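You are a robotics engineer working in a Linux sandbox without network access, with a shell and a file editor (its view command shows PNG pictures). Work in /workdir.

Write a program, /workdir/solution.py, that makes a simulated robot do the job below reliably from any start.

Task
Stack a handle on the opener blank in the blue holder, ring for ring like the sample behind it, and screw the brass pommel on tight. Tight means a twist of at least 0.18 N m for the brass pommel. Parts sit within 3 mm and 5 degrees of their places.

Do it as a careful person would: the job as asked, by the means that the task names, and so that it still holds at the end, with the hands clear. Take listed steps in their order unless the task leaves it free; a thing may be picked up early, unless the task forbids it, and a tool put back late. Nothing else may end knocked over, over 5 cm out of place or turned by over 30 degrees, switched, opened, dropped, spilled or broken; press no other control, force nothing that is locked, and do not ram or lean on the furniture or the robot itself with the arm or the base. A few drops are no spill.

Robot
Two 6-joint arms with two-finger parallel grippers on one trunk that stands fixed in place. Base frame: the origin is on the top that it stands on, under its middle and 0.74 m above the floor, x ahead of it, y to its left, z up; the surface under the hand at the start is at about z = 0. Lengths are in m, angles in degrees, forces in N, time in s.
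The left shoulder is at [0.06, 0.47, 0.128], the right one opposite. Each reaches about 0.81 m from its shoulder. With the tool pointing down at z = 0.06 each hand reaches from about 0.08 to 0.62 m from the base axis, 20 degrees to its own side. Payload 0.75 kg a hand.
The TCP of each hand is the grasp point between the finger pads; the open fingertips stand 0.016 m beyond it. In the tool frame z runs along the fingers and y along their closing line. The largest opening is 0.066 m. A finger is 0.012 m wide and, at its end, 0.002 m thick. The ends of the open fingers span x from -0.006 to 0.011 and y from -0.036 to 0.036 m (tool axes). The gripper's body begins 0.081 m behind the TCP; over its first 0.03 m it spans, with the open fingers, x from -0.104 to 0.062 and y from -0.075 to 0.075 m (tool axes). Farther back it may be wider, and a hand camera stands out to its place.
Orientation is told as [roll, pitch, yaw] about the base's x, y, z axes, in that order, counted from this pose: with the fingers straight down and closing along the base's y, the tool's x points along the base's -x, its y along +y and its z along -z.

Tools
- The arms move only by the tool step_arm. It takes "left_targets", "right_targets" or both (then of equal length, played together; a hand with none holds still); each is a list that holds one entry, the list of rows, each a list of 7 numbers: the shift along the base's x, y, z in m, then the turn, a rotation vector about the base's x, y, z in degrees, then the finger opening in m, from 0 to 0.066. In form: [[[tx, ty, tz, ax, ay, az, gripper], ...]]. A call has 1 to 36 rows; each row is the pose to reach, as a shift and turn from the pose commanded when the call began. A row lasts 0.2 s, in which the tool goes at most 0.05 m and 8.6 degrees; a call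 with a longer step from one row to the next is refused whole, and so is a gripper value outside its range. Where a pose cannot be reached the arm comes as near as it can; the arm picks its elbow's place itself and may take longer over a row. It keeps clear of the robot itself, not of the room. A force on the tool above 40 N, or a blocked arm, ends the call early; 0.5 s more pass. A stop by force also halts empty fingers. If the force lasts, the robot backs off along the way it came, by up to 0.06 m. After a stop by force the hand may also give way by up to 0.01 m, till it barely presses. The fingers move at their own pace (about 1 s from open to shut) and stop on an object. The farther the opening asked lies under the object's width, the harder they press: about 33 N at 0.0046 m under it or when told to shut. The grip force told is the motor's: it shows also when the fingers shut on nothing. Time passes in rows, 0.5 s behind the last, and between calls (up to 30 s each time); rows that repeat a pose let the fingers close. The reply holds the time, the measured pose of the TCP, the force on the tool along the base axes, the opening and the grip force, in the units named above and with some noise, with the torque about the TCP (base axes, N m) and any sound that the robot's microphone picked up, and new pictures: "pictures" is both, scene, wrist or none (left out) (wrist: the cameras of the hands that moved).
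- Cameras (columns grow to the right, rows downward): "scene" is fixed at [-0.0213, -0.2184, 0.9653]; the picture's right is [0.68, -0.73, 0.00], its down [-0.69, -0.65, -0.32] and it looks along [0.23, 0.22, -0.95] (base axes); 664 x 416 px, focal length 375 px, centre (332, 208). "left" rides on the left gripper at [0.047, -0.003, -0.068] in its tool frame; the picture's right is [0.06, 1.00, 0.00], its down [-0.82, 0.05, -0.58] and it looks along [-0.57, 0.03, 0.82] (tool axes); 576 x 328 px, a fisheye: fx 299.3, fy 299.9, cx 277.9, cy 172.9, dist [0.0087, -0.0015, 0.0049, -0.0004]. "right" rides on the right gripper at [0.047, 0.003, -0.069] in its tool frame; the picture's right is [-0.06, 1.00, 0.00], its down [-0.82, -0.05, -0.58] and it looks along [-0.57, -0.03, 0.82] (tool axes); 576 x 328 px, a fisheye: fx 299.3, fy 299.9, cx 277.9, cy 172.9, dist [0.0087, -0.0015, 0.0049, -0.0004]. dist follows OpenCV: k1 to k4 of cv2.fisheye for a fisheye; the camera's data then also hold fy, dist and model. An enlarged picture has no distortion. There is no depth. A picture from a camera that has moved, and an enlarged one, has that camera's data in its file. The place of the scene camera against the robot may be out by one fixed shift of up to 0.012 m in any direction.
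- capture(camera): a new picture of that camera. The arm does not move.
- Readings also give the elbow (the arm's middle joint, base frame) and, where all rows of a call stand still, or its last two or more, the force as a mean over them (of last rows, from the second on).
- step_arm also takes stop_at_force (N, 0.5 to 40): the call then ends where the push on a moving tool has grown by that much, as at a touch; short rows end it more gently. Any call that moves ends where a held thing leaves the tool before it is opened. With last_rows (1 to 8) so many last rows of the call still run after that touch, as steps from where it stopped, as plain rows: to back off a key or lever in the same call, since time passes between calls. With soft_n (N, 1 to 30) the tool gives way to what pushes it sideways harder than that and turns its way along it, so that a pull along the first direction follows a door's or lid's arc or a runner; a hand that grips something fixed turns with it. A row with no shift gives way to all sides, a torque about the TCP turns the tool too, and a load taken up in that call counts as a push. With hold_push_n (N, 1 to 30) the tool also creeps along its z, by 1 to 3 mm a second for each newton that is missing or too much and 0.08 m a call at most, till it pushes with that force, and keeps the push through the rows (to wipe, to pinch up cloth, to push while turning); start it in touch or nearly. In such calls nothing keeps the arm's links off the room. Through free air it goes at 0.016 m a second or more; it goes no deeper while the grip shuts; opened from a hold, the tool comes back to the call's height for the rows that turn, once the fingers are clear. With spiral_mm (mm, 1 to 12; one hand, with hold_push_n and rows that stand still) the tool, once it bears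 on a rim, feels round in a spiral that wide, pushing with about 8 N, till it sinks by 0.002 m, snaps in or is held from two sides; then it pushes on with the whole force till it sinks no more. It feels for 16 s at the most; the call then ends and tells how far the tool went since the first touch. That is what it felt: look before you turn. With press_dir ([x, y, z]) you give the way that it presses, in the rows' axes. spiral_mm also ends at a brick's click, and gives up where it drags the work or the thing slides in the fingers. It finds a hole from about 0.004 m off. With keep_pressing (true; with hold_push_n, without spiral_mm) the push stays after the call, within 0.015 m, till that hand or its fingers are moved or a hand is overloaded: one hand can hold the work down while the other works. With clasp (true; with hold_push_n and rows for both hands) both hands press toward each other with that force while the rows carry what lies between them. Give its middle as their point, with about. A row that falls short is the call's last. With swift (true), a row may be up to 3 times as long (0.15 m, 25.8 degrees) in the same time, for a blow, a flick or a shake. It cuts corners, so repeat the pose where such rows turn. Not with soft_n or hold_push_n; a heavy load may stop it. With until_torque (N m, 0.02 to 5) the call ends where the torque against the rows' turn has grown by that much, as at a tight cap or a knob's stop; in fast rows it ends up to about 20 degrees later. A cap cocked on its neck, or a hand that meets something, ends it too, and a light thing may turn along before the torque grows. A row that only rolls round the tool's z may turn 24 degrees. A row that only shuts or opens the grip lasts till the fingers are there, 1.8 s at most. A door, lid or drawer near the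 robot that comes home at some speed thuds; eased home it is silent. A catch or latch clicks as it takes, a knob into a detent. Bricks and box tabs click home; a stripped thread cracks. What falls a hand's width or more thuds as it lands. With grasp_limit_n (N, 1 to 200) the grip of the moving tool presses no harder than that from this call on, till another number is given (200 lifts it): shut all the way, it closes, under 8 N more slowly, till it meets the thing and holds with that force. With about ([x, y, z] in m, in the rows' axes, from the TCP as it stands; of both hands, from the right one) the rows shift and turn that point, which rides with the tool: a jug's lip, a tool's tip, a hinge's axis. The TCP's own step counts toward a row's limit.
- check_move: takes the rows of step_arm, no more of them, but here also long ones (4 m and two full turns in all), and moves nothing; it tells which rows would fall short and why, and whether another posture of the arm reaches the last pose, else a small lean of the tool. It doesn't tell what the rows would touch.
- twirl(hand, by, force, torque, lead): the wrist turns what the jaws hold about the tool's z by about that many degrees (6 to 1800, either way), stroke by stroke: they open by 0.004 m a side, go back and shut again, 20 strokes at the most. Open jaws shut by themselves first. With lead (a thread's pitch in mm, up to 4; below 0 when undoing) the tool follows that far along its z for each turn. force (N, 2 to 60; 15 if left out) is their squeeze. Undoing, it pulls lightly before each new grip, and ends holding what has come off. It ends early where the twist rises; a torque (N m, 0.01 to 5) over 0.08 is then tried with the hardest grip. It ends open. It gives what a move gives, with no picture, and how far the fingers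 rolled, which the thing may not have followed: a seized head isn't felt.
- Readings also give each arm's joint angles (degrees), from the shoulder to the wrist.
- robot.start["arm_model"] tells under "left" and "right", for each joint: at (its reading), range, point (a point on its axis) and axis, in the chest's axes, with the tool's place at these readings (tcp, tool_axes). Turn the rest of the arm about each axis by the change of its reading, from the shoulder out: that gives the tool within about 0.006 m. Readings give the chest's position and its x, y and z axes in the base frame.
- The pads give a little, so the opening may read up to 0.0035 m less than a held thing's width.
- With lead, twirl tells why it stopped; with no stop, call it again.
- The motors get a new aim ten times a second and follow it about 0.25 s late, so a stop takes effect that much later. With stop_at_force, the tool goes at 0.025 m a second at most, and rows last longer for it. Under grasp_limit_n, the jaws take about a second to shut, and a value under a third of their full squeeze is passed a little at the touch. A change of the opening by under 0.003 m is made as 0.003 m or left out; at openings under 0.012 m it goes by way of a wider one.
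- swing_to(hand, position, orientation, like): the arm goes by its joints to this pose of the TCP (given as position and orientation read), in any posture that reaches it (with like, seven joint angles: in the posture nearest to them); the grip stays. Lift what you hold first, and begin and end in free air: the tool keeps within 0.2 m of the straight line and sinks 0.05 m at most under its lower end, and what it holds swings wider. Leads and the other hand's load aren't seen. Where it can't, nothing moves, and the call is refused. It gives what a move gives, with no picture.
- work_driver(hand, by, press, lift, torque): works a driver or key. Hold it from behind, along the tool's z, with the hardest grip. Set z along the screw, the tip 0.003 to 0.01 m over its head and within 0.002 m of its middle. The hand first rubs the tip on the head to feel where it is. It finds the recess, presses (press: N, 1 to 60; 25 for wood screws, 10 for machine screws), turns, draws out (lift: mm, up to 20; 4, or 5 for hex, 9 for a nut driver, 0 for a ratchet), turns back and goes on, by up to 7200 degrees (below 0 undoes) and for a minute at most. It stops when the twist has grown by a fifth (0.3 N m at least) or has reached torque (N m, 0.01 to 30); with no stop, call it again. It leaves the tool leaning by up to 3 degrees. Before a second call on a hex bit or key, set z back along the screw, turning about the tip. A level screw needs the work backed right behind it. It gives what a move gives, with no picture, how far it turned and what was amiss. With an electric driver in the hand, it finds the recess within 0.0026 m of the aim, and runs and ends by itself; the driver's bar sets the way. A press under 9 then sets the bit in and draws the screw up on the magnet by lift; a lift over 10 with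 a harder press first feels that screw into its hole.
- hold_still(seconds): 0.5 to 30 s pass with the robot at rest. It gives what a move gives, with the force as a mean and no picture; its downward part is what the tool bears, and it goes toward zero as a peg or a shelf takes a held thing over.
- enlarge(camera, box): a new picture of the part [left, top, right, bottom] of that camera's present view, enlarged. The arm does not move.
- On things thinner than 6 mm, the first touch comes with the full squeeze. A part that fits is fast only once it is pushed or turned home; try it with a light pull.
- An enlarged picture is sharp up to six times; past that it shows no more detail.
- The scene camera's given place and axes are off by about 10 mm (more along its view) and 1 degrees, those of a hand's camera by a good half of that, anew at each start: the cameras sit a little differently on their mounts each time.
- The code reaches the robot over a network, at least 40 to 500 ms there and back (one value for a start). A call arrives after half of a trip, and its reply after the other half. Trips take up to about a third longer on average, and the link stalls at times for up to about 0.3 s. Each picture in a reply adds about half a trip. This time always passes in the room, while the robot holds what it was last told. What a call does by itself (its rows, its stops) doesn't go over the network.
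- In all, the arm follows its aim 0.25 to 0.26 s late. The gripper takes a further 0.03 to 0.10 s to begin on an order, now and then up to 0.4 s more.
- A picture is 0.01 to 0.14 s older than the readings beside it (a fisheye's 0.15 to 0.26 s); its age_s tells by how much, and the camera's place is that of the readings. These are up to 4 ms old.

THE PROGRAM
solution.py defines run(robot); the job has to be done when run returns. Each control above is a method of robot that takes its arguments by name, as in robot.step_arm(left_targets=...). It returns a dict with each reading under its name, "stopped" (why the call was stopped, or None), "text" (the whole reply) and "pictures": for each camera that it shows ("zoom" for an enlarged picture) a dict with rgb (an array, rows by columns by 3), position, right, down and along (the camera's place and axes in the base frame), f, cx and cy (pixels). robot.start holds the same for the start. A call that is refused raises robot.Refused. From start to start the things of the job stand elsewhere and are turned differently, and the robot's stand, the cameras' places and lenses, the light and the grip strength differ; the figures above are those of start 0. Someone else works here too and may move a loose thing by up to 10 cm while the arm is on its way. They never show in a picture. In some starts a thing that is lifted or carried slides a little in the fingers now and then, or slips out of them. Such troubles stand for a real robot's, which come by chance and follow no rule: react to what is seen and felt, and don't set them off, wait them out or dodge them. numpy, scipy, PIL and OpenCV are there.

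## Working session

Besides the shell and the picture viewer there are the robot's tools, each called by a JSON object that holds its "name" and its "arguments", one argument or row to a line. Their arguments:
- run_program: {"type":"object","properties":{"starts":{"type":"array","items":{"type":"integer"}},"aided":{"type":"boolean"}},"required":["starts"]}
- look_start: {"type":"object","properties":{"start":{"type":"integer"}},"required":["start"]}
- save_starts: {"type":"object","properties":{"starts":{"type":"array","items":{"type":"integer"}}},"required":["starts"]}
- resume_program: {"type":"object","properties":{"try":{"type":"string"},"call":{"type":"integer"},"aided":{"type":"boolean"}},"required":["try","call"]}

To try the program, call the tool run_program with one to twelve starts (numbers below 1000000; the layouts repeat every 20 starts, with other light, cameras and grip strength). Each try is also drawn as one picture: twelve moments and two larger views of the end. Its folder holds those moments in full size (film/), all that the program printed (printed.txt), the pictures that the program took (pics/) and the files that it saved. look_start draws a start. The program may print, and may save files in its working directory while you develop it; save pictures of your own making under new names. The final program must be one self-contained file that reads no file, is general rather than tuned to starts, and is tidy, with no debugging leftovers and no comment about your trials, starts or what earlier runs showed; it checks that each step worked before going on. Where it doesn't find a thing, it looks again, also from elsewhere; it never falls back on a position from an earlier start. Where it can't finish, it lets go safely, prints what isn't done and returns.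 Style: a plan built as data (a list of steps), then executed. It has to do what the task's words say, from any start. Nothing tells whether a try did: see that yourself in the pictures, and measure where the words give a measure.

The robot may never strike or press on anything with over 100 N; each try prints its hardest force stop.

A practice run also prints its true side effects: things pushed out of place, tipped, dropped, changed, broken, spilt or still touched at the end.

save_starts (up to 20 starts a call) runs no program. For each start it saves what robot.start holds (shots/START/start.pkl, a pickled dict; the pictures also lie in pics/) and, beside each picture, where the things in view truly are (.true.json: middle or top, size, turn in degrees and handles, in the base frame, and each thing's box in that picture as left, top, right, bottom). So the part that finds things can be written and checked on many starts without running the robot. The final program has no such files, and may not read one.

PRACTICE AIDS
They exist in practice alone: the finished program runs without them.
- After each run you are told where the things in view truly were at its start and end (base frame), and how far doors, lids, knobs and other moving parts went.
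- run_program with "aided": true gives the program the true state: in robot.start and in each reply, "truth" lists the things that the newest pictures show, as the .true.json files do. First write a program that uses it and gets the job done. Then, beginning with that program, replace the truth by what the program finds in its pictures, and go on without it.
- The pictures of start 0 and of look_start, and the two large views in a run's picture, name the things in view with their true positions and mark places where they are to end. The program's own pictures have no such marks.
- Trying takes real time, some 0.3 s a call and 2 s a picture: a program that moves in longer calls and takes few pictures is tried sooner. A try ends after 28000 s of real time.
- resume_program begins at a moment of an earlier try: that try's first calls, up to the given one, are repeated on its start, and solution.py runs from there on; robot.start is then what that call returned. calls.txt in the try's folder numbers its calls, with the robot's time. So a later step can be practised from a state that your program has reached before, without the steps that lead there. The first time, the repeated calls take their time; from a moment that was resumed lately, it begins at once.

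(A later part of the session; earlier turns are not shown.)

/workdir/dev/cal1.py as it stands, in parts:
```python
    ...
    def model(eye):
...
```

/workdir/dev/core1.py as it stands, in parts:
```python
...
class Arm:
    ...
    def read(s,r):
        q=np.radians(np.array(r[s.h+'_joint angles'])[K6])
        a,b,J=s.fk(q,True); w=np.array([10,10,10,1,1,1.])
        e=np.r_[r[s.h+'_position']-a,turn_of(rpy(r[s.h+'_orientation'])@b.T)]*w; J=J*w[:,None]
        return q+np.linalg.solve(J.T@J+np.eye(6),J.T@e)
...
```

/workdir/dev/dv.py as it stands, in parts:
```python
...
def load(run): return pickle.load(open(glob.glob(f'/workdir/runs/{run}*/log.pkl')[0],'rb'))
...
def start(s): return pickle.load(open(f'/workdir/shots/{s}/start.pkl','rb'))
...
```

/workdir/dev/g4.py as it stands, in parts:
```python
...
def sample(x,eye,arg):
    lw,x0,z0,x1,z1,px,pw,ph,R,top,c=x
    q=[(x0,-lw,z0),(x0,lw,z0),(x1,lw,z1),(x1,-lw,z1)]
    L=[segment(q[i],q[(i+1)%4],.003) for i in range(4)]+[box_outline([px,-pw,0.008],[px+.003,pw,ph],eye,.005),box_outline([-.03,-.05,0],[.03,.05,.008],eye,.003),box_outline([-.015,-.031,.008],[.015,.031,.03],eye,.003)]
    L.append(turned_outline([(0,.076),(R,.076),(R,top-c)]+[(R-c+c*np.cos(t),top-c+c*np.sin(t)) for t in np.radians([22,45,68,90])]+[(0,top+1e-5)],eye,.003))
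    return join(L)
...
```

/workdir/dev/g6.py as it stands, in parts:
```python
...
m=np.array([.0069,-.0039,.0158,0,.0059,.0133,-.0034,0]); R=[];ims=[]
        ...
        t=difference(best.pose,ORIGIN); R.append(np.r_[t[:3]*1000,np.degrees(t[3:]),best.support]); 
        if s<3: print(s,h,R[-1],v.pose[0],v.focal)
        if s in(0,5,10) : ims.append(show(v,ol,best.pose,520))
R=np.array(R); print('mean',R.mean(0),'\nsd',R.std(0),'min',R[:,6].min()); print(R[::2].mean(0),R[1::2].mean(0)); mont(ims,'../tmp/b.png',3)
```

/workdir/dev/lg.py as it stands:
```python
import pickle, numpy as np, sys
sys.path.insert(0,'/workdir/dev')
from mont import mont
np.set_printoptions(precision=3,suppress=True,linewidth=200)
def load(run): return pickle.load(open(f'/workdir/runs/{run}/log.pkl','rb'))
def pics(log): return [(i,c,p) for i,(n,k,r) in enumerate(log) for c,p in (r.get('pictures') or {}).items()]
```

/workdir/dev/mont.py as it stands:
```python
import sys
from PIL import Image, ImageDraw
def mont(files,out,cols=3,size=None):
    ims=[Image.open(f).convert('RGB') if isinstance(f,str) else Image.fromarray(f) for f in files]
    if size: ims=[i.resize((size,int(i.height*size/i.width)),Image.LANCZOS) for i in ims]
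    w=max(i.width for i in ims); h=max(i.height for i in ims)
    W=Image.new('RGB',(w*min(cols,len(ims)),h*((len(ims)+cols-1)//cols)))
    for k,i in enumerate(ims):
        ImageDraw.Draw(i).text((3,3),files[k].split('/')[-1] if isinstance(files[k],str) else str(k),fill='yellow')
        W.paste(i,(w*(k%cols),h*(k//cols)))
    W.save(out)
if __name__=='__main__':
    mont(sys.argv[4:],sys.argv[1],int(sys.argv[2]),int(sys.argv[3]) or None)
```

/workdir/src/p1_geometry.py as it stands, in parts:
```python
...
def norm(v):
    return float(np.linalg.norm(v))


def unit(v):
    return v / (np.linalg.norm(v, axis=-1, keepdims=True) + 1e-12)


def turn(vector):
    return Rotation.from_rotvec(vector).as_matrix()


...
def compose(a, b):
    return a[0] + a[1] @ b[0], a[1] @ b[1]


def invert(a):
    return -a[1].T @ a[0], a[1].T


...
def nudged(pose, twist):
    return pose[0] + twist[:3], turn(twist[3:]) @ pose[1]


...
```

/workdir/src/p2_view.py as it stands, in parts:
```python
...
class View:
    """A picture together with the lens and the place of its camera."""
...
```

View /workdir/tmp/a.png

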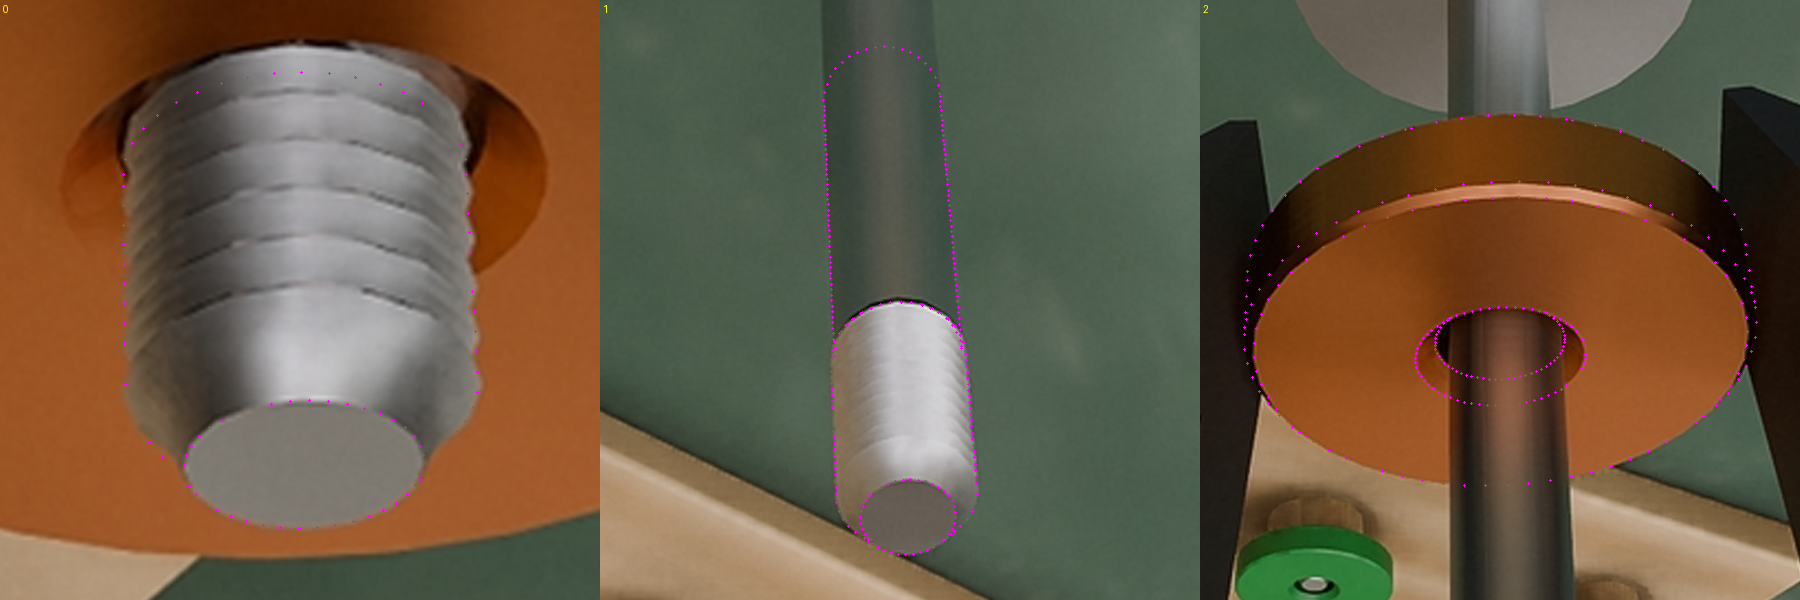

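View /workdir/tmp/b.png

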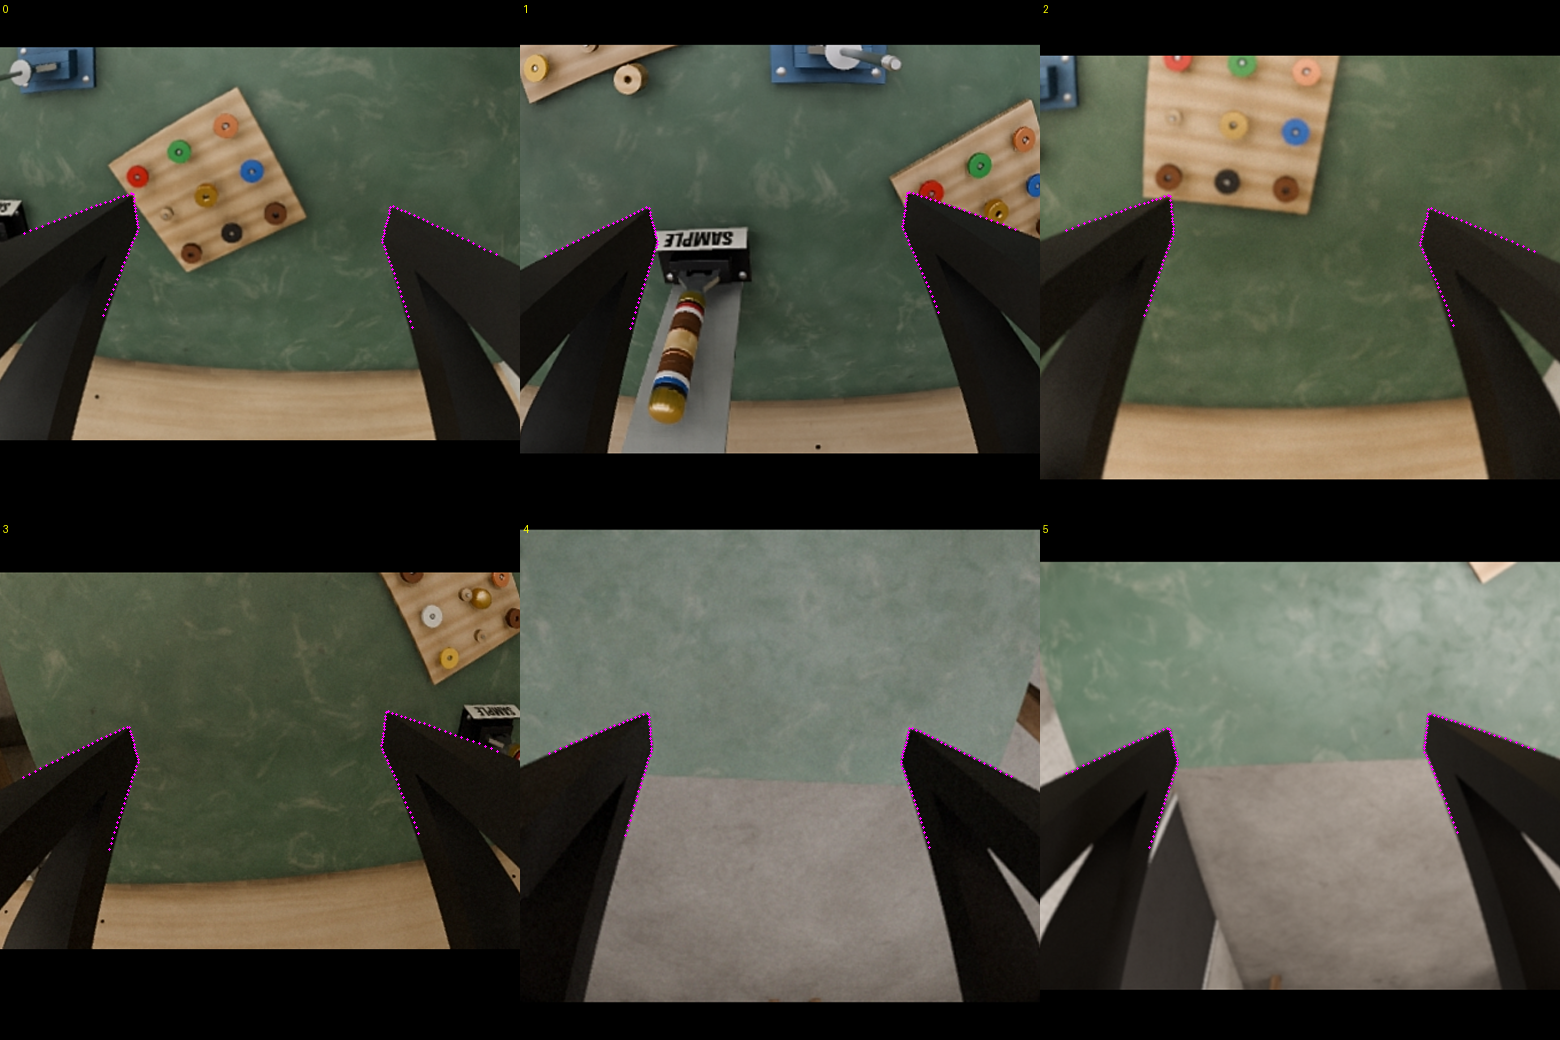

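```bash
cd /workdir/dev; python3 cal2.py | grep -A1 " 1 rms" ; sed -i 's/if s<3: print/if s in(0,3): print/' g6.py; python3 g6.py | head -4; python3 - <<'E'
from dv import *
st=start(0); m=st['arm_model']['right']
for k in m: print(k,np.array(m[k]))
p=np.array(m['point'][6]);a=np.array(m['axis'][6]);t=np.array(m['tcp']); R=np.array(m['tool_axes']).T
print('tcp off axis',R.T@((t-p)-a*((t-p)@a)),R.T@a)
log=load('005_start0'); Q=np.array([r['right_joint angles'] for n,k,r in log if 'right_joint angles' in r]); print(Q.min(0),Q.max(0))
E
```

```text
005_start0 left 1 rms mm [0.664 0.747 1.051] deg [0.099 0.177 0.087]
    off [-0.28 -0.3  -0.45  0.35  1.01  1.82] mount [0.  1.4 7.6] [-0.56  0.34 -0.19] flex [-0.    0.03  0.08  0.22  1.    0.  ] bl [0. 0. 0. 0. 0. 0.]
--
005_start0 right 1 rms mm [0.726 1.059 1.072] deg [0.188 0.203 0.161]
    off [-0.62 -0.54  1.67  1.36  0.58 -1.19] mount [-0.4 -3.5  1.3] [-0.32  0.06 -0.05] flex [ 0.   -0.01 -0.34  0.1   1.23 -0.  ] bl [0. 0. 0. 0. 0. 0.]
--
005_start3 left 1 rms mm [1.086 1.349 1.131] deg [0.216 0.157 0.176]
    off [-1.1  -0.37  1.15  2.38  2.06 -1.77] mount [-3.9  7.5  4.7] [ 0.22 -0.25  0.05] flex [-0.   -0.02 -0.26 -0.29  0.73 -0.01] bl [0. 0. 0. 0. 0. 0.]
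--
005_start3 right 1 rms mm [0.77  0.957 1.329] deg [0.155 0.139 0.089]
    off [-0.3  -0.49  1.88  2.3  -1.76  0.94] mount [ 3.9  0.3 -1.9] [ 0.2  -0.44  0.08] flex [-0.    0.02 -0.38  0.81  1.48 -0.  ] bl [0. 0. 0. 0. 0. 0.]
0 left [ 2.074  -1.1887 -5.3857  0.2513 -0.2163 -0.1913  0.8255] [ 0.0474 -0.0032 -0.0688] [299.3 299.9]
0 right [ 0.4885  1.7466 -1.0983  0.2203  0.0595 -0.4155  0.8515] [ 0.0467  0.0026 -0.0681] [299.3 299.9]
3 left [ 5.8581 -1.0464 -3.9455  0.4182  0.2624 -0.5839  0.8498] [ 0.0476 -0.0027 -0.0687] [299.3 299.9]
3 right [ 2.3096  0.3172  1.7469 -0.1893  0.1306 -0.0707  0.8568] [ 0.048   0.0021 -0.0683] [299.3 299.9]
at [ 61.93  31.89   0.    35.02   0.04 113.88  61.83]
range [[-175.  175.]
 [-104.   70.]
 [   0.    0.]
 [   2.  178.]
 [-175.  175.]
 [-105.  126.]
 [-175.  175.]]
point [[ 0.06   -0.47   -0.048 ]
 [ 0.06   -0.47    0.    ]
 [ 0.06   -0.47    0.    ]
 [ 0.1584 -0.2856  0.2233]
 [ 0.245  -0.1232  0.3017]
 [ 0.2882 -0.0421  0.341 ]
 [ 0.2875 -0.0433  0.2362]]
axis [[ 0.      0.      1.    ]
 [-0.8823  0.4706  0.    ]
 [ 0.      0.      0.    ]
 [-0.8823  0.4706  0.    ]
 [ 0.4329  0.8117  0.3922]
 [-0.8825  0.4704  0.0006]
 [-0.007  -0.0119 -0.9999]]
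slides [False False False False False False False]
tcp [ 0.2869 -0.0444  0.1412]
tool_axes [[-1.     -0.0012  0.0062]
 [-0.0012  0.9999 -0.0119]
 [-0.0062 -0.0119 -0.9999]]
tcp off axis [-0.0001  0.      0.    ] [0.0008 0.     1.    ]
[ 28.6 -61.2   0.   35.  -31.6  50.  -77.5] [117.3  31.9   0.  161.1  31.7 113.9  77.1]
```

```bash
cd /workdir/src; cat > p3_kin.py <<'E'

# ---------------------------------------------------------------- the arm's linkage

class Linkage:
    """Closed-form kinematics of one arm, sized from the robot's own model."""

    JOINTS = [0, 1, 3, 4, 5, 6]
    FLANGE = turn([0, -np.pi / 2, 0]) @ TOOL_DOWN

    def __init__(self, model, chest):
        points = np.array(model["point"])[self.JOINTS] + chest
        self.shoulder = points[1]
        upper = points[2] - points[1]
        self.upper, self.fore = norm(upper), norm(points[4] - points[2])
        self.hand = norm(np.array(model["tcp"]) + chest - points[4])
        self.limits = np.radians(model["range"])[self.JOINTS]
        base, lift = np.radians(model["at"][:2])
        self.bend = np.arctan2(upper[:2] @ [np.cos(base), np.sin(base)], upper[2]) - lift

    def frames(self, q):
        """Elbow, wrist and tool attitude for joint angles (one set, or rows of them)."""
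        lean, pitch = q[..., 1:2] + self.bend, q[..., 1:2] + q[..., 2:3] - np.pi / 2
        out = np.stack([np.cos(q[..., 0]), np.sin(q[..., 0]), 0 * q[..., 0]], -1)
        elbow = self.shoulder + self.upper * (np.sin(lean) * out + np.cos(lean) * UP)
        wrist = elbow + self.fore * (np.cos(pitch) * out - np.sin(pitch) * UP)
        forearm = Rotation.from_euler("ZY", np.concatenate([q[..., :1], pitch], -1))
        return elbow, wrist, (forearm * Rotation.from_euler("XYX", q[..., 3:])).as_matrix() @ self.FLANGE

    def forward(self, q):
        _, wrist, axes = self.frames(q)
        return wrist + self.hand * axes[..., 2], axes

    def inverse(self, pose):
        """Joint angles for a pose (or rows of them); out of reach, the elbow is straight."""
        position, axes = pose
        wrist = position - self.hand * axes[..., 2] - self.shoulder
        out, up = np.hypot(wrist[..., 0], wrist[..., 1]), wrist[..., 2]
        span = np.hypot(out, up)
        spread = (self.upper ** 2 + span ** 2 - self.fore ** 2) / (2 * self.upper * span)
        lean = np.arctan2(out, up) - np.arccos(np.clip(spread, -1, 1))
        pitch = np.arctan2(self.upper * np.cos(lean) - up, out - self.upper * np.sin(lean))
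        base = np.arctan2(wrist[..., 1], wrist[..., 0])
        forearm = Rotation.from_euler("ZY", np.stack([base, pitch], -1))
        hand = (forearm.inv() * Rotation.from_matrix(axes @ self.FLANGE.T)).as_euler("XYX")
        lift = lean - self.bend
        return np.concatenate([np.stack([base, lift, pitch + np.pi / 2 - lift], -1), hand], -1)

E
cd ../dev; cat > k1.py <<'E'
from dv import *
def rpy(o): return Rotation.from_euler('xyz',o,degrees=True).as_matrix()@TOOL_DOWN
for s in (0,1,7):
  st=start(s)
  for h in('left','right'):
    L=Linkage(st['arm_model'][h],np.array(st['chest position'])); q=L.inverse((np.array(st[h+'_position']),rpy(st[h+'_orientation'])))
    print(L.upper,L.fore,L.hand,np.degrees(L.bend),L.shoulder,np.degrees(q)-np.array(st[h+'_joint angles'])[L.JOINTS])
log=load('006'); st=log[0][2]; h='right'; L=Linkage(st['arm_model'][h],np.array(st['chest position']))
rd=lambda r:(np.array(r[h+'_position']),rpy(r[h+'_orientation']))
cmd=rd(st); qp=L.inverse(cmd); cp=qp
np.set_printoptions(precision=2)
for n,k,r in log[1:52]:
    if n!='step_arm': continue
    row=np.array(k[h+'_targets'][0][-1]); cmd=nudged(cmd,np.r_[row[:3],np.radians(row[3:6])]); qc=L.inverse(cmd); q=L.inverse(rd(r))
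    print(len(k[h+'_targets'][0]),'dc',np.degrees(qc-cp)[:5],'dq',np.degrees(q-qp)[:5],'lag',np.degrees(qc-q),r['stopped'] or ''); qp=q; cp=qc
E
python3 k1.py
```

```text
0.30583485739856403 0.3000443967148862 0.19970981448091127 1.7563259622965168 [0.0599 0.4699 0.128 ] [-97.7076   9.5155  -9.5394  -0.0397  -0.0117 -97.619 ]
0.3058574994993583 0.29998929980917655 0.19981746670398964 11.21701931690991 [ 0.0599 -0.4701  0.128 ] [ 0.0066  0.1395 -0.2947  0.0239  0.1611  0.0137]
0.3059261512195386 0.29999739998873326 0.19980625615830955 11.750827150790858 [0.06   0.47   0.1279] [-72.1619  -0.4891   0.4945  -0.0756   0.0358 -71.9807]
0.30589491659718704 0.2999422277706159 0.19980625615830955 11.235858001583244 [ 0.06   -0.47    0.1279] [-0.0659 -0.0149  0.0412 -0.004  -0.026   0.0005]
0.30592095384265516 0.30004423007283443 0.199808433255456 10.758019315062489 [0.0601 0.47   0.1278] [-72.0551   0.4475  -0.4536  -0.1791  -0.0527 -71.8846]
0.305894932942669 0.30000609993798455 0.19970873791599605 11.225831982034675 [ 0.0601 -0.47    0.1278] [-0.0293  0.0097  0.023  -0.0964 -0.0323  0.0043]
13 dc [ 11.55 -51.68  71.62  -1.26 -41.63] dq [ 10.48 -50.74  70.14   0.26 -39.91] lag [ 1.07 -0.94  1.48 -1.52 -1.72  1.04] 
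11 dc [  0.78  13.92  30.67  -3.66 -43.5 ] dq [  1.19  10.72  32.28  -2.3  -43.69] lag [ 0.67  2.26 -0.14 -2.88 -1.53  3.19] 
1 dc [-0.88  0.01  0.33  0.73 -2.42] dq [-0.7   0.12  0.23  0.98 -2.36] lag [ 0.49  2.15 -0.03 -3.13 -1.59  3.46] 
1 dc [ 0.81 -0.01 -0.85 -0.71  0.9 ] dq [ 0.21  0.01  0.08 -0.06  0.01] lag [ 1.09  2.13 -0.96 -3.77 -0.7   4.26] 
3 dc [ 0.06  5.42  1.79 -0.82 -5.01] dq [ 0.23  4.97  1.16 -0.48 -4.22] lag [ 0.92  2.59 -0.33 -4.11 -1.49  4.53] 
1 dc [-0.63  0.01  0.71  0.2  -2.03] dq [-0.05  0.09  0.34 -0.01 -1.73] lag [ 0.33  2.52  0.04 -3.9  -1.79  4.02] 
1 dc [-0.08 -0.    0.21  0.26  0.28] dq [-0.17 -0.    0.13  0.58 -0.33] lag [ 0.42  2.52  0.12 -4.22 -1.18  4.06] 
1 dc [ 0.53  0.    0.09 -0.72  0.35] dq [ 0.16 -0.01 -0.02 -0.59  0.03] lag [ 0.79  2.53  0.23 -4.35 -0.86  3.88] 
1 dc [-0.45 -0.    0.11  0.8   0.27] dq [-0.07  0.01  0.01  0.37 -0.03] lag [ 0.41  2.51  0.33 -3.92 -0.56  3.45] 
1 dc [-0.01  0.01  0.08 -0.41  0.37] dq [-0.14 -0.13 -0.01  0.14  0.54] lag [ 0.54  2.66  0.41 -4.47 -0.73  3.85] 
2 dc [0. 0. 0. 0. 0.] dq [ 0.15 -0.21  0.16  0.34  0.14] lag [ 0.39  2.86  0.25 -4.81 -0.88  4.49] 
2 dc [-0.06 -4.38 -3.48  0.34  5.86] dq [-0.66 -2.31 -2.14 -0.44  5.74] lag [ 1.    0.8  -1.09 -4.03 -0.76  4.72] 
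8 dc [  1.15 -14.23 -26.67   1.75  40.55] dq [  1.21 -13.2  -27.48  -0.58  40.72] lag [ 0.93 -0.24 -0.28 -1.7  -0.93  1.62] 
10 dc [ -5.9   36.47 -38.33   0.81   3.41] dq [ -5.3   35.06 -37.58   0.6    2.91] lag [ 0.33  1.17 -1.03 -1.49 -0.43  1.11] 
1 dc [ 0.64 -2.76 -0.14 -0.22 -0.03] dq [ 0.3  -0.12 -0.76 -0.11  0.38] lag [ 0.68 -1.47 -0.41 -1.6  -0.85  0.62] 
1 dc [-0.66 -0.   -0.31 -0.03  0.71] dq [-0.31 -0.31  0.04 -0.06  0.16] lag [ 0.33 -1.16 -0.75 -1.57 -0.29  0.84] 
1 dc [ 0.66  0.    1.49  0.   -0.62] dq [ 0.39  0.03  0.41 -0.14 -0.13] lag [ 0.59 -1.19  0.33 -1.43 -0.79  1.09] 
1 dc [-0.71  0.02 -1.56  0.3   0.51] dq [-0.23 -0.05 -0.67  0.    0.22] lag [ 0.11 -1.12 -0.56 -1.14 -0.5   0.76] 
1 dc [-0.02 -0.    1.81  0.15 -0.63] dq [-0.15 -0.02  0.84  0.23 -0.23] lag [ 0.24 -1.11  0.41 -1.23 -0.9   0.74] 
1 dc [ 0.62  0.02 -1.6  -0.3  -0.07] dq [ 0.17  0.   -0.81 -0.03  0.01] lag [ 0.69 -1.09 -0.38 -1.49 -0.98  0.9 ] 
3 dc [-0.22 -0.24  6.09 -0.16 -4.38] dq [ 0.08 -0.12  5.43 -0.24 -4.4 ] lag [ 0.38 -1.21  0.28 -1.41 -0.95  1.07] 
1 dc [-0.31  0.02 -2.04  0.5   0.75] dq [-0.23 -0.02 -1.    0.36  0.31] lag [ 0.3  -1.18 -0.76 -1.28 -0.51  0.74] 
1 dc [ 0.62 -0.01  1.62 -0.57 -0.79] dq [ 0.2  -0.08  0.59 -0.15 -0.51] lag [ 0.72 -1.11  0.28 -1.7  -0.78  1.04] 
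1 dc [-0.61  0.02 -1.46  0.06  0.74] dq [-0.24  0.02 -0.61 -0.13  0.39] lag [ 0.36 -1.11 -0.57 -1.51 -0.44  1.15] 
1 dc [ 0.65 -0.    1.73  0.29 -0.81] dq [ 0.39 -0.    0.44  0.08  0.06] lag [ 0.62 -1.11  0.72 -1.3  -1.3   1.16] 
1 dc [-0.75  0.   -0.02  0.04 -0.28] dq [-0.44 -0.11  0.8   0.11 -1.  ] lag [ 0.31 -1.   -0.11 -1.37 -0.59  1.01] 
1 dc [ 0.71  0.01 -1.18 -0.46  1.1 ] dq [ 0.26  0.03 -0.46  0.02  0.73] lag [ 0.76 -1.02 -0.82 -1.86 -0.21  1.25] 
3 dc [-0.5   2.16  3.08 -0.09 -2.79] dq [ 0.07  0.31  1.75 -0.59 -1.94] lag [ 0.18  0.83  0.51 -1.36 -1.06  1.03] 
7 dc [ -0.12   2.88  11.55   0.56 -14.75] dq [ -0.29   2.49  12.13   0.71 -15.05] lag [ 0.35  1.21 -0.07 -1.5  -0.77  1.22] 
1 dc [ 0. -0. -0. -0. -0.] dq [-0.11  0.1   0.23  0.26 -0.23] lag [ 0.46  1.12 -0.3  -1.76 -0.54  1.39] 
7 dc [  0.78  -2.47 -28.64  -0.48  30.47] dq [  0.78  -1.93 -28.91  -0.83  30.77] lag [ 0.46  0.58 -0.03 -1.41 -0.83  0.74] 
7 dc [-13.19 -30.49  38.96   0.56  -9.65] dq [-13.03 -28.85  37.35   0.37  -8.81] lag [ 0.31 -1.06  1.58 -1.23 -1.67  0.92] 
11 dc [  0.71  16.3   30.26  -2.09 -44.33] dq [  0.39  12.81  32.05  -0.58 -44.26] lag [ 0.63  2.43 -0.21 -2.74 -1.74  2.89] 
1 dc [-0.69  1.02 -2.51  0.85 -0.1 ] dq [-0.8   1.22 -1.7   1.78 -0.14] lag [ 0.74  2.23 -1.03 -3.67 -1.7   4.08] 
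1 dc [ 1.07  0.03  1.39 -1.37  1.37] dq [ 0.68  0.17  0.49 -1.59  0.56] lag [ 1.13  2.09 -0.12 -3.44 -0.89  3.86] 
1 dc [-0.61 -0.01 -1.99  0.84  0.7 ] dq [-0.1   0.08 -1.11  0.58  0.72] lag [ 0.62  2.   -1.   -3.19 -0.91  3.69] 
1 dc [ 0.04  0.02  1.53 -0.5   0.34] dq [ 0.    0.05  0.73 -0.59  0.33] lag [ 0.65  1.97 -0.2  -3.09 -0.9   3.52] 
1 dc [ 0.07  0.   -1.89  0.69  0.15] dq [-0.03  0.03 -1.24  0.17  0.41] lag [ 0.76  1.94 -0.84 -2.57 -1.16  2.79] 
1 dc [ 0.21  0.03  1.89  0.2  -0.79] dq [ 0.1   0.04  0.95  0.59 -0.3 ] lag [ 0.87  1.93  0.1  -2.97 -1.65  3.23] 
3 dc [-0.26  4.23  2.41 -2.02 -7.9 ] dq [-0.1   1.58  2.11  0.24 -7.79] lag [ 0.72  4.57  0.4  -5.23 -1.76  5.56] 
1 dc [ 0.38  2.47  0.31 -0.68 -0.19] dq [ 0.09  0.02  0.11 -0.53 -0.43] lag [ 1.01  7.02  0.6  -5.38 -1.53  5.3 ] stopped in row 1 (right hand): the force on the tool passed its limit at 51 N (the readings are from after the stop); the commanded pose is now the measured one
1 dc [-0.16  2.65  0.04  0.01  0.78] dq [-0.27  0.01  0.    1.26 -0.11] lag [ 1.12  9.67  0.63 -6.64 -0.64  5.89] 
```

```bash
cd /workdir/src; python3 - <<'E'
s=open('p3_kin.py').read()
s=s.replace('''        base, lift = np.radians(model["at"][:2])
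        self.bend = np.arctan2(upper[:2] @ [np.cos(base), np.sin(base)], upper[2]) - lift
''','''        outward = np.cross(model["axis"][1], UP)
        self.bend = np.arctan2(upper @ outward, upper[2]) - np.radians(model["at"][1])
''')
open('p3_kin.py','w').write(s)
E
cd ../dev; cat > k2.py <<'E'
from dv import *
import copy
np.set_printoptions(precision=2)
def rpy(o): return Rotation.from_euler('xyz',o,degrees=True).as_matrix()@TOOL_DOWN
FM={('005_start0','left'):(2.07,-1.19,-5.39),('005_start0','right'):(.49,1.75,-1.1),('005_start3','left'):(5.86,-1.05,-3.95),('005_start3','right'):(2.31,.32,1.75)}
for run in ['005_start0','005_start3']:
  log=load(run); out=pickle.load(open(f'/workdir/tmp/cal_{run}.pkl','rb')); st=log[0][2]
  for h in('left','right'):
    L=Linkage(st['arm_model'][h],np.array(st['chest position'])); Q=[];M=[];T=[];H=[]
    for i,c,pose,good,Hh in out:
        if c!=h: continue
        r=log[i][2]; tool=(np.array(r[h+'_position']),rpy(r[h+'_orientation'])); Q.append(L.inverse(tool)); M.append(compose(invert(tool),View(r['pictures'][h]).pose)); T.append(pose); H.append(Hh)
    Q=np.array(Q); mp=np.mean([m[0] for m in M],0); mR=Rotation.from_matrix([m[1] for m in M]).mean().as_matrix(); TP=np.array([t[0] for t in T]); TR=np.array([t[1] for t in T])
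    W=[np.linalg.cholesky(np.linalg.inv(np.linalg.inv(Hh)*.25+np.diag([.0003**2]*3+[.001**2]*3))).T for Hh in H]
    e,w,ax=L.frames(Q); lev=lambda a,b:((a-b)[:,:2]*np.c_[np.cos(Q[:,0]),np.sin(Q[:,0])]).sum(1)
    cg=w+.08*ax[:,:,2]; F=np.zeros_like(Q); F[:,1]=lev(cg,L.shoulder);F[:,2]=lev(cg,e);F[:,4]=lev(cg,w); F[:,3]=np.cross(cg-w,-UP)[:,None,:].__matmul__(unit(w-e)[:,:,None])[:,0,0]
    def res(x,mode,raw=False):
        K=copy.copy(L); q=Q+x[:6]
        if 'f' in mode: q=q+x[12:18]*F
        if 'l' in mode: K.upper+=x[18];K.fore+=x[19];K.shoulder=K.shoulder+x[20:23]
        if 's' in mode: q=q+(Q-Q.mean(0))*x[25:31]
        p,R=K.forward(q); p=p+R@(mp+x[6:9]); R=R@turn(x[9:12])@mR
        if 'b' in mode: B=turn([x[23],x[24],0]); p=(p-L.shoulder)@B.T+L.shoulder; R=B@R
        E=np.c_[p-TP,Rotation.from_matrix(R@TR.transpose(0,2,1)).as_rotvec()]
        if raw: return E
        return np.r_[np.ravel([a@b for a,b in zip(W,E)]),x[:6]/.04,x[6:9]/.01,x[9:12]/.012,x[12:18]/.2,x[18:23]/.005,x[23:25]/.01,x[25:]/.02]
    print(run,h,len(Q),'finger',-np.array(FM[run,h]))
    for mode in ['','f','fl','fb','fs','flbs']:
        s=least_squares(res,np.zeros(31),args=(mode,),loss='soft_l1',f_scale=2); E=res(s.x,mode,True); x=s.x
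        print('  %-4s'%mode,'cost %.0f'%s.cost,'mm',np.median(abs(E[:,:3]),0)*1500,'deg',np.degrees(np.median(abs(E[:,3:]),0))*1.5,'mount',x[6:9]*1e3,*([np.degrees(x[13:17])] if mode=='f' else [x[18:23]*1e3] if mode=='fl' else [np.degrees(x[23:25])] if mode=='fb' else [x[25:]*100] if mode=='fs' else []))
E
python3 k2.py
```

```text
005_start0 left 17 finger [-2.07  1.19  5.39]
       cost 153 mm [0.62 0.68 1.34] deg [0.08 0.25 0.05] mount [0.03 0.81 6.3 ]
  f    cost 144 mm [0.58 0.77 1.07] deg [0.1  0.23 0.06] mount [0.16 0.89 6.79] [0.67 1.86 0.07 4.79]
  fl   cost 114 mm [0.74 0.7  0.8 ] deg [0.15 0.2  0.07] mount [ 0.46 -0.2   6.94] [ 0.3  -2.15  3.5   1.2   1.88]
  fb   cost 120 mm [0.38 0.98 0.68] deg [0.11 0.15 0.06] mount [-0.21  1.29  7.29] [-0.14 -0.44]
  fs   cost 118 mm [0.74 0.91 0.88] deg [0.12 0.22 0.05] mount [0.02 0.97 6.58] [ 0.15 -0.74 -0.89 -0.68 -0.51 -0.46]
  flbs cost 67 mm [0.59 0.26 0.27] deg [0.1  0.09 0.06] mount [0.28 0.08 6.45]
005_start0 right 17 finger [-0.49 -1.75  1.1 ]
       cost 181 mm [0.64 1.53 1.42] deg [0.22 0.11 0.17] mount [ 0.39 -3.98  1.4 ]
  f    cost 171 mm [0.54 1.48 1.29] deg [0.2  0.17 0.17] mount [ 0.75 -3.89  1.61] [-0.29 -2.48  0.45  5.71]
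  fl   cost 135 mm [0.54 0.55 1.15] deg [0.18 0.14 0.15] mount [ 0.57 -1.76 -1.09] [-2.92  0.77  2.64  0.63  1.75]
  fb   cost 161 mm [0.75 1.45 1.01] deg [0.2  0.13 0.18] mount [ 0.42 -3.87  1.78] [ 0.56 -0.44]
  fs   cost 145 mm [0.54 1.09 1.44] deg [0.23 0.18 0.11] mount [ 1.12 -3.55 -0.43] [-1.26 -1.85 -0.34  0.18  0.7  -0.34]
  flbs cost 106 mm [0.55 0.48 0.66] deg [0.13 0.13 0.12] mount [ 1.3  -2.43 -1.69]
005_start3 left 17 finger [-5.86  1.05  3.95]
       cost 241 mm [1.38 1.01 1.2 ] deg [0.16 0.19 0.11] mount [-3.98  8.11  5.02]
  f    cost 229 mm [1.37 1.23 1.47] deg [0.23 0.17 0.1 ] mount [-3.84  7.97  5.62] [ 0.08 -3.17  0.64  9.99]
  fl   cost 148 mm [0.65 0.28 1.3 ] deg [0.13 0.15 0.16] mount [-3.41  2.42  5.19] [-2.92  0.09  7.4   2.56  6.09]
  fb   cost 224 mm [1.07 0.84 1.07] deg [0.23 0.18 0.08] mount [-3.65  7.87  5.3 ] [0.75 0.13]
  fs   cost 196 mm [1.17 0.63 1.12] deg [0.13 0.19 0.11] mount [-5.46  7.95  5.35] [ 0.98 -2.36 -0.68 -1.84 -0.16 -0.66]
  flbs cost 134 mm [0.75 0.21 1.08] deg [0.11 0.18 0.15] mount [-3.06  2.46  4.79]
005_start3 right 17 finger [-2.31 -0.32 -1.75]
       cost 163 mm [0.77 0.84 2.09] deg [0.2  0.21 0.08] mount [ 3.12  0.84 -2.97]
  f    cost 140 mm [1.06 1.11 1.58] deg [0.23 0.17 0.07] mount [ 3.06  0.75 -2.57] [ 0.83 -4.17  5.16  9.15]
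  fl   cost 71 mm [0.65 0.37 0.47] deg [0.07 0.06 0.06] mount [ 0.71 -0.48 -2.43] [-1.38 -2.25 -3.57 -1.27 -0.5 ]
  fb   cost 133 mm [0.74 0.83 1.59] deg [0.22 0.18 0.08] mount [ 3.03  0.57 -2.61] [-0.2  -0.16]
  fs   cost 114 mm [1.05 0.63 0.89] deg [0.17 0.1  0.06] mount [ 2.16  0.44 -3.41] [ 0.19  0.05 -0.97 -0.82 -0.73 -0.05]
  flbs cost 61 mm [0.51 0.36 0.27] deg [0.09 0.1  0.07] mount [ 0.36 -0.7  -4.64]
```

```bash
cd /workdir/dev; cat > c1.py <<'E'
from dv import *
import collections
np.set_printoptions(precision=2)
S=collections.defaultdict(list)
feat=lambda c:np.r_[np.log((c[0]+8)/(c[1]+8)),np.log((c[2]+8)/(c[1]+8)),np.log(c.mean()+8)]
for s in range(20):
    st=start(s)
    for cam in('scene','left','right'):
        v=View(st['pictures'][cam]); I=v.image; g=(I[...,1]>I[...,0]*1.05)&(I[...,1]>I[...,2]*1.02)&(I[...,1]>50)
        t=np.median(I[g],0); S['table_'+cam[0]].append(feat(t))
        d=json.load(open(f'/workdir/shots/{s}/pics/000_{cam}.true.json')); d=d if isinstance(d,list) else d.get('things',d)
        for th in d:
            if 'box' not in th or th['size'][0]>.03: continue
            l,tp,r,b=th['box']; c=np.array([(l+r)/2,(tp+b)/2])-.5; rad=(r-l)*.27; a=np.arange(12)*np.pi/6
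            if min(l,tp)<3 or r>v.size[0]-3 or b>v.size[1]-3: continue
            col=np.median(v.sample(c+rad*np.c_[np.cos(a),np.sin(a)]),0)
            if col.max()<70 and 'black' not in th['name'] and 'leather' not in th['name']: continue
            S[th['name']].append(feat(col)-[0,0,feat(t)[2]])
            S['~wood'].append(feat(np.median(v.sample(c+rad*3.3*np.c_[np.cos(a),np.sin(a)]),0))-[0,0,feat(t)[2]]) if th['centre'][2]>.019 else 0
for k in sorted(S): A=np.array(S[k]); print('%-16s'%k,len(A),'med',np.median(A,0),'p5',np.percentile(A,5,0),'p95',np.percentile(A,95,0))
for s in (0,5,10,15,16): print(s,[np.array(start(s)['pictures']['scene'][k]) for k in('position','f')])
E
python3 c1.py
```

```text
black spacer     55 med [ 0.09 -0.08 -0.54] p5 [ 0.02 -0.21 -0.87] p95 [ 0.19 -0.01 -0.18]
blue spacer      31 med [-0.58  0.47  0.2 ] p5 [-0.97  0.36 -0.01] p95 [-0.4   0.55  0.39]
brass ferrule    29 med [ 0.28 -0.86  0.28] p5 [ 0.18 -1.78  0.05] p95 [ 0.41 -0.41  0.55]
brass pommel     27 med [ 0.29 -0.85  0.22] p5 [ 0.19 -1.74 -0.05] p95 [ 0.42 -0.42  0.45]
copper ring      52 med [ 0.46 -0.45  0.33] p5 [ 0.32 -0.86  0.1 ] p95 [ 0.6  -0.25  0.55]
green spacer     6 med [-0.65 -0.62  0.09] p5 [-0.73 -0.78  0.01] p95 [-0.38 -0.37  0.33]
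leather washer   113 med [ 0.47 -0.45 -0.16] p5 [ 0.41 -0.68 -0.38] p95 [ 0.55 -0.32  0.01]
maple sleeve     33 med [ 0.15 -0.23  0.61] p5 [ 0.11 -0.45  0.19] p95 [ 0.22 -0.15  0.74]
red spacer       28 med [ 1.16 -0.3   0.08] p5 [ 0.8  -0.95 -0.12] p95 [ 1.77 -0.16  0.27]
table_l          20 med [-0.16 -0.21  4.5 ] p5 [-0.18 -0.28  4.19] p95 [-0.1  -0.13  4.76]
table_r          20 med [-0.13 -0.19  4.53] p5 [-0.19 -0.26  4.28] p95 [-0.09 -0.12  4.94]
table_s          20 med [-0.16 -0.18  4.53] p5 [-0.2  -0.26  4.37] p95 [-0.13 -0.15  4.73]
white spacer     46 med [ 0.01 -0.02  0.84] p5 [-0.01 -0.05  0.7 ] p95 [ 0.04 -0.    0.94]
yellow spacer    7 med [ 0.19 -0.46  0.63] p5 [ 0.13 -0.67  0.53] p95 [ 0.21 -0.31  0.64]
~wood            375 med [ 0.17 -0.23  0.5 ] p5 [ 0.1  -0.38  0.26] p95 [ 0.24 -0.14  0.62]
0 [array([-0.02, -0.22,  0.97]), array(374.7)]
5 [array([ 0.  , -0.01,  1.04]), array(555.8)]
10 [array([0.44, 0.05, 1.1 ]), array(571.5)]
15 [array([-0.14,  0.02,  1.13]), array(486.3)]
16 [array([-0.27,  0.52,  0.64]), array(571.5)]
```

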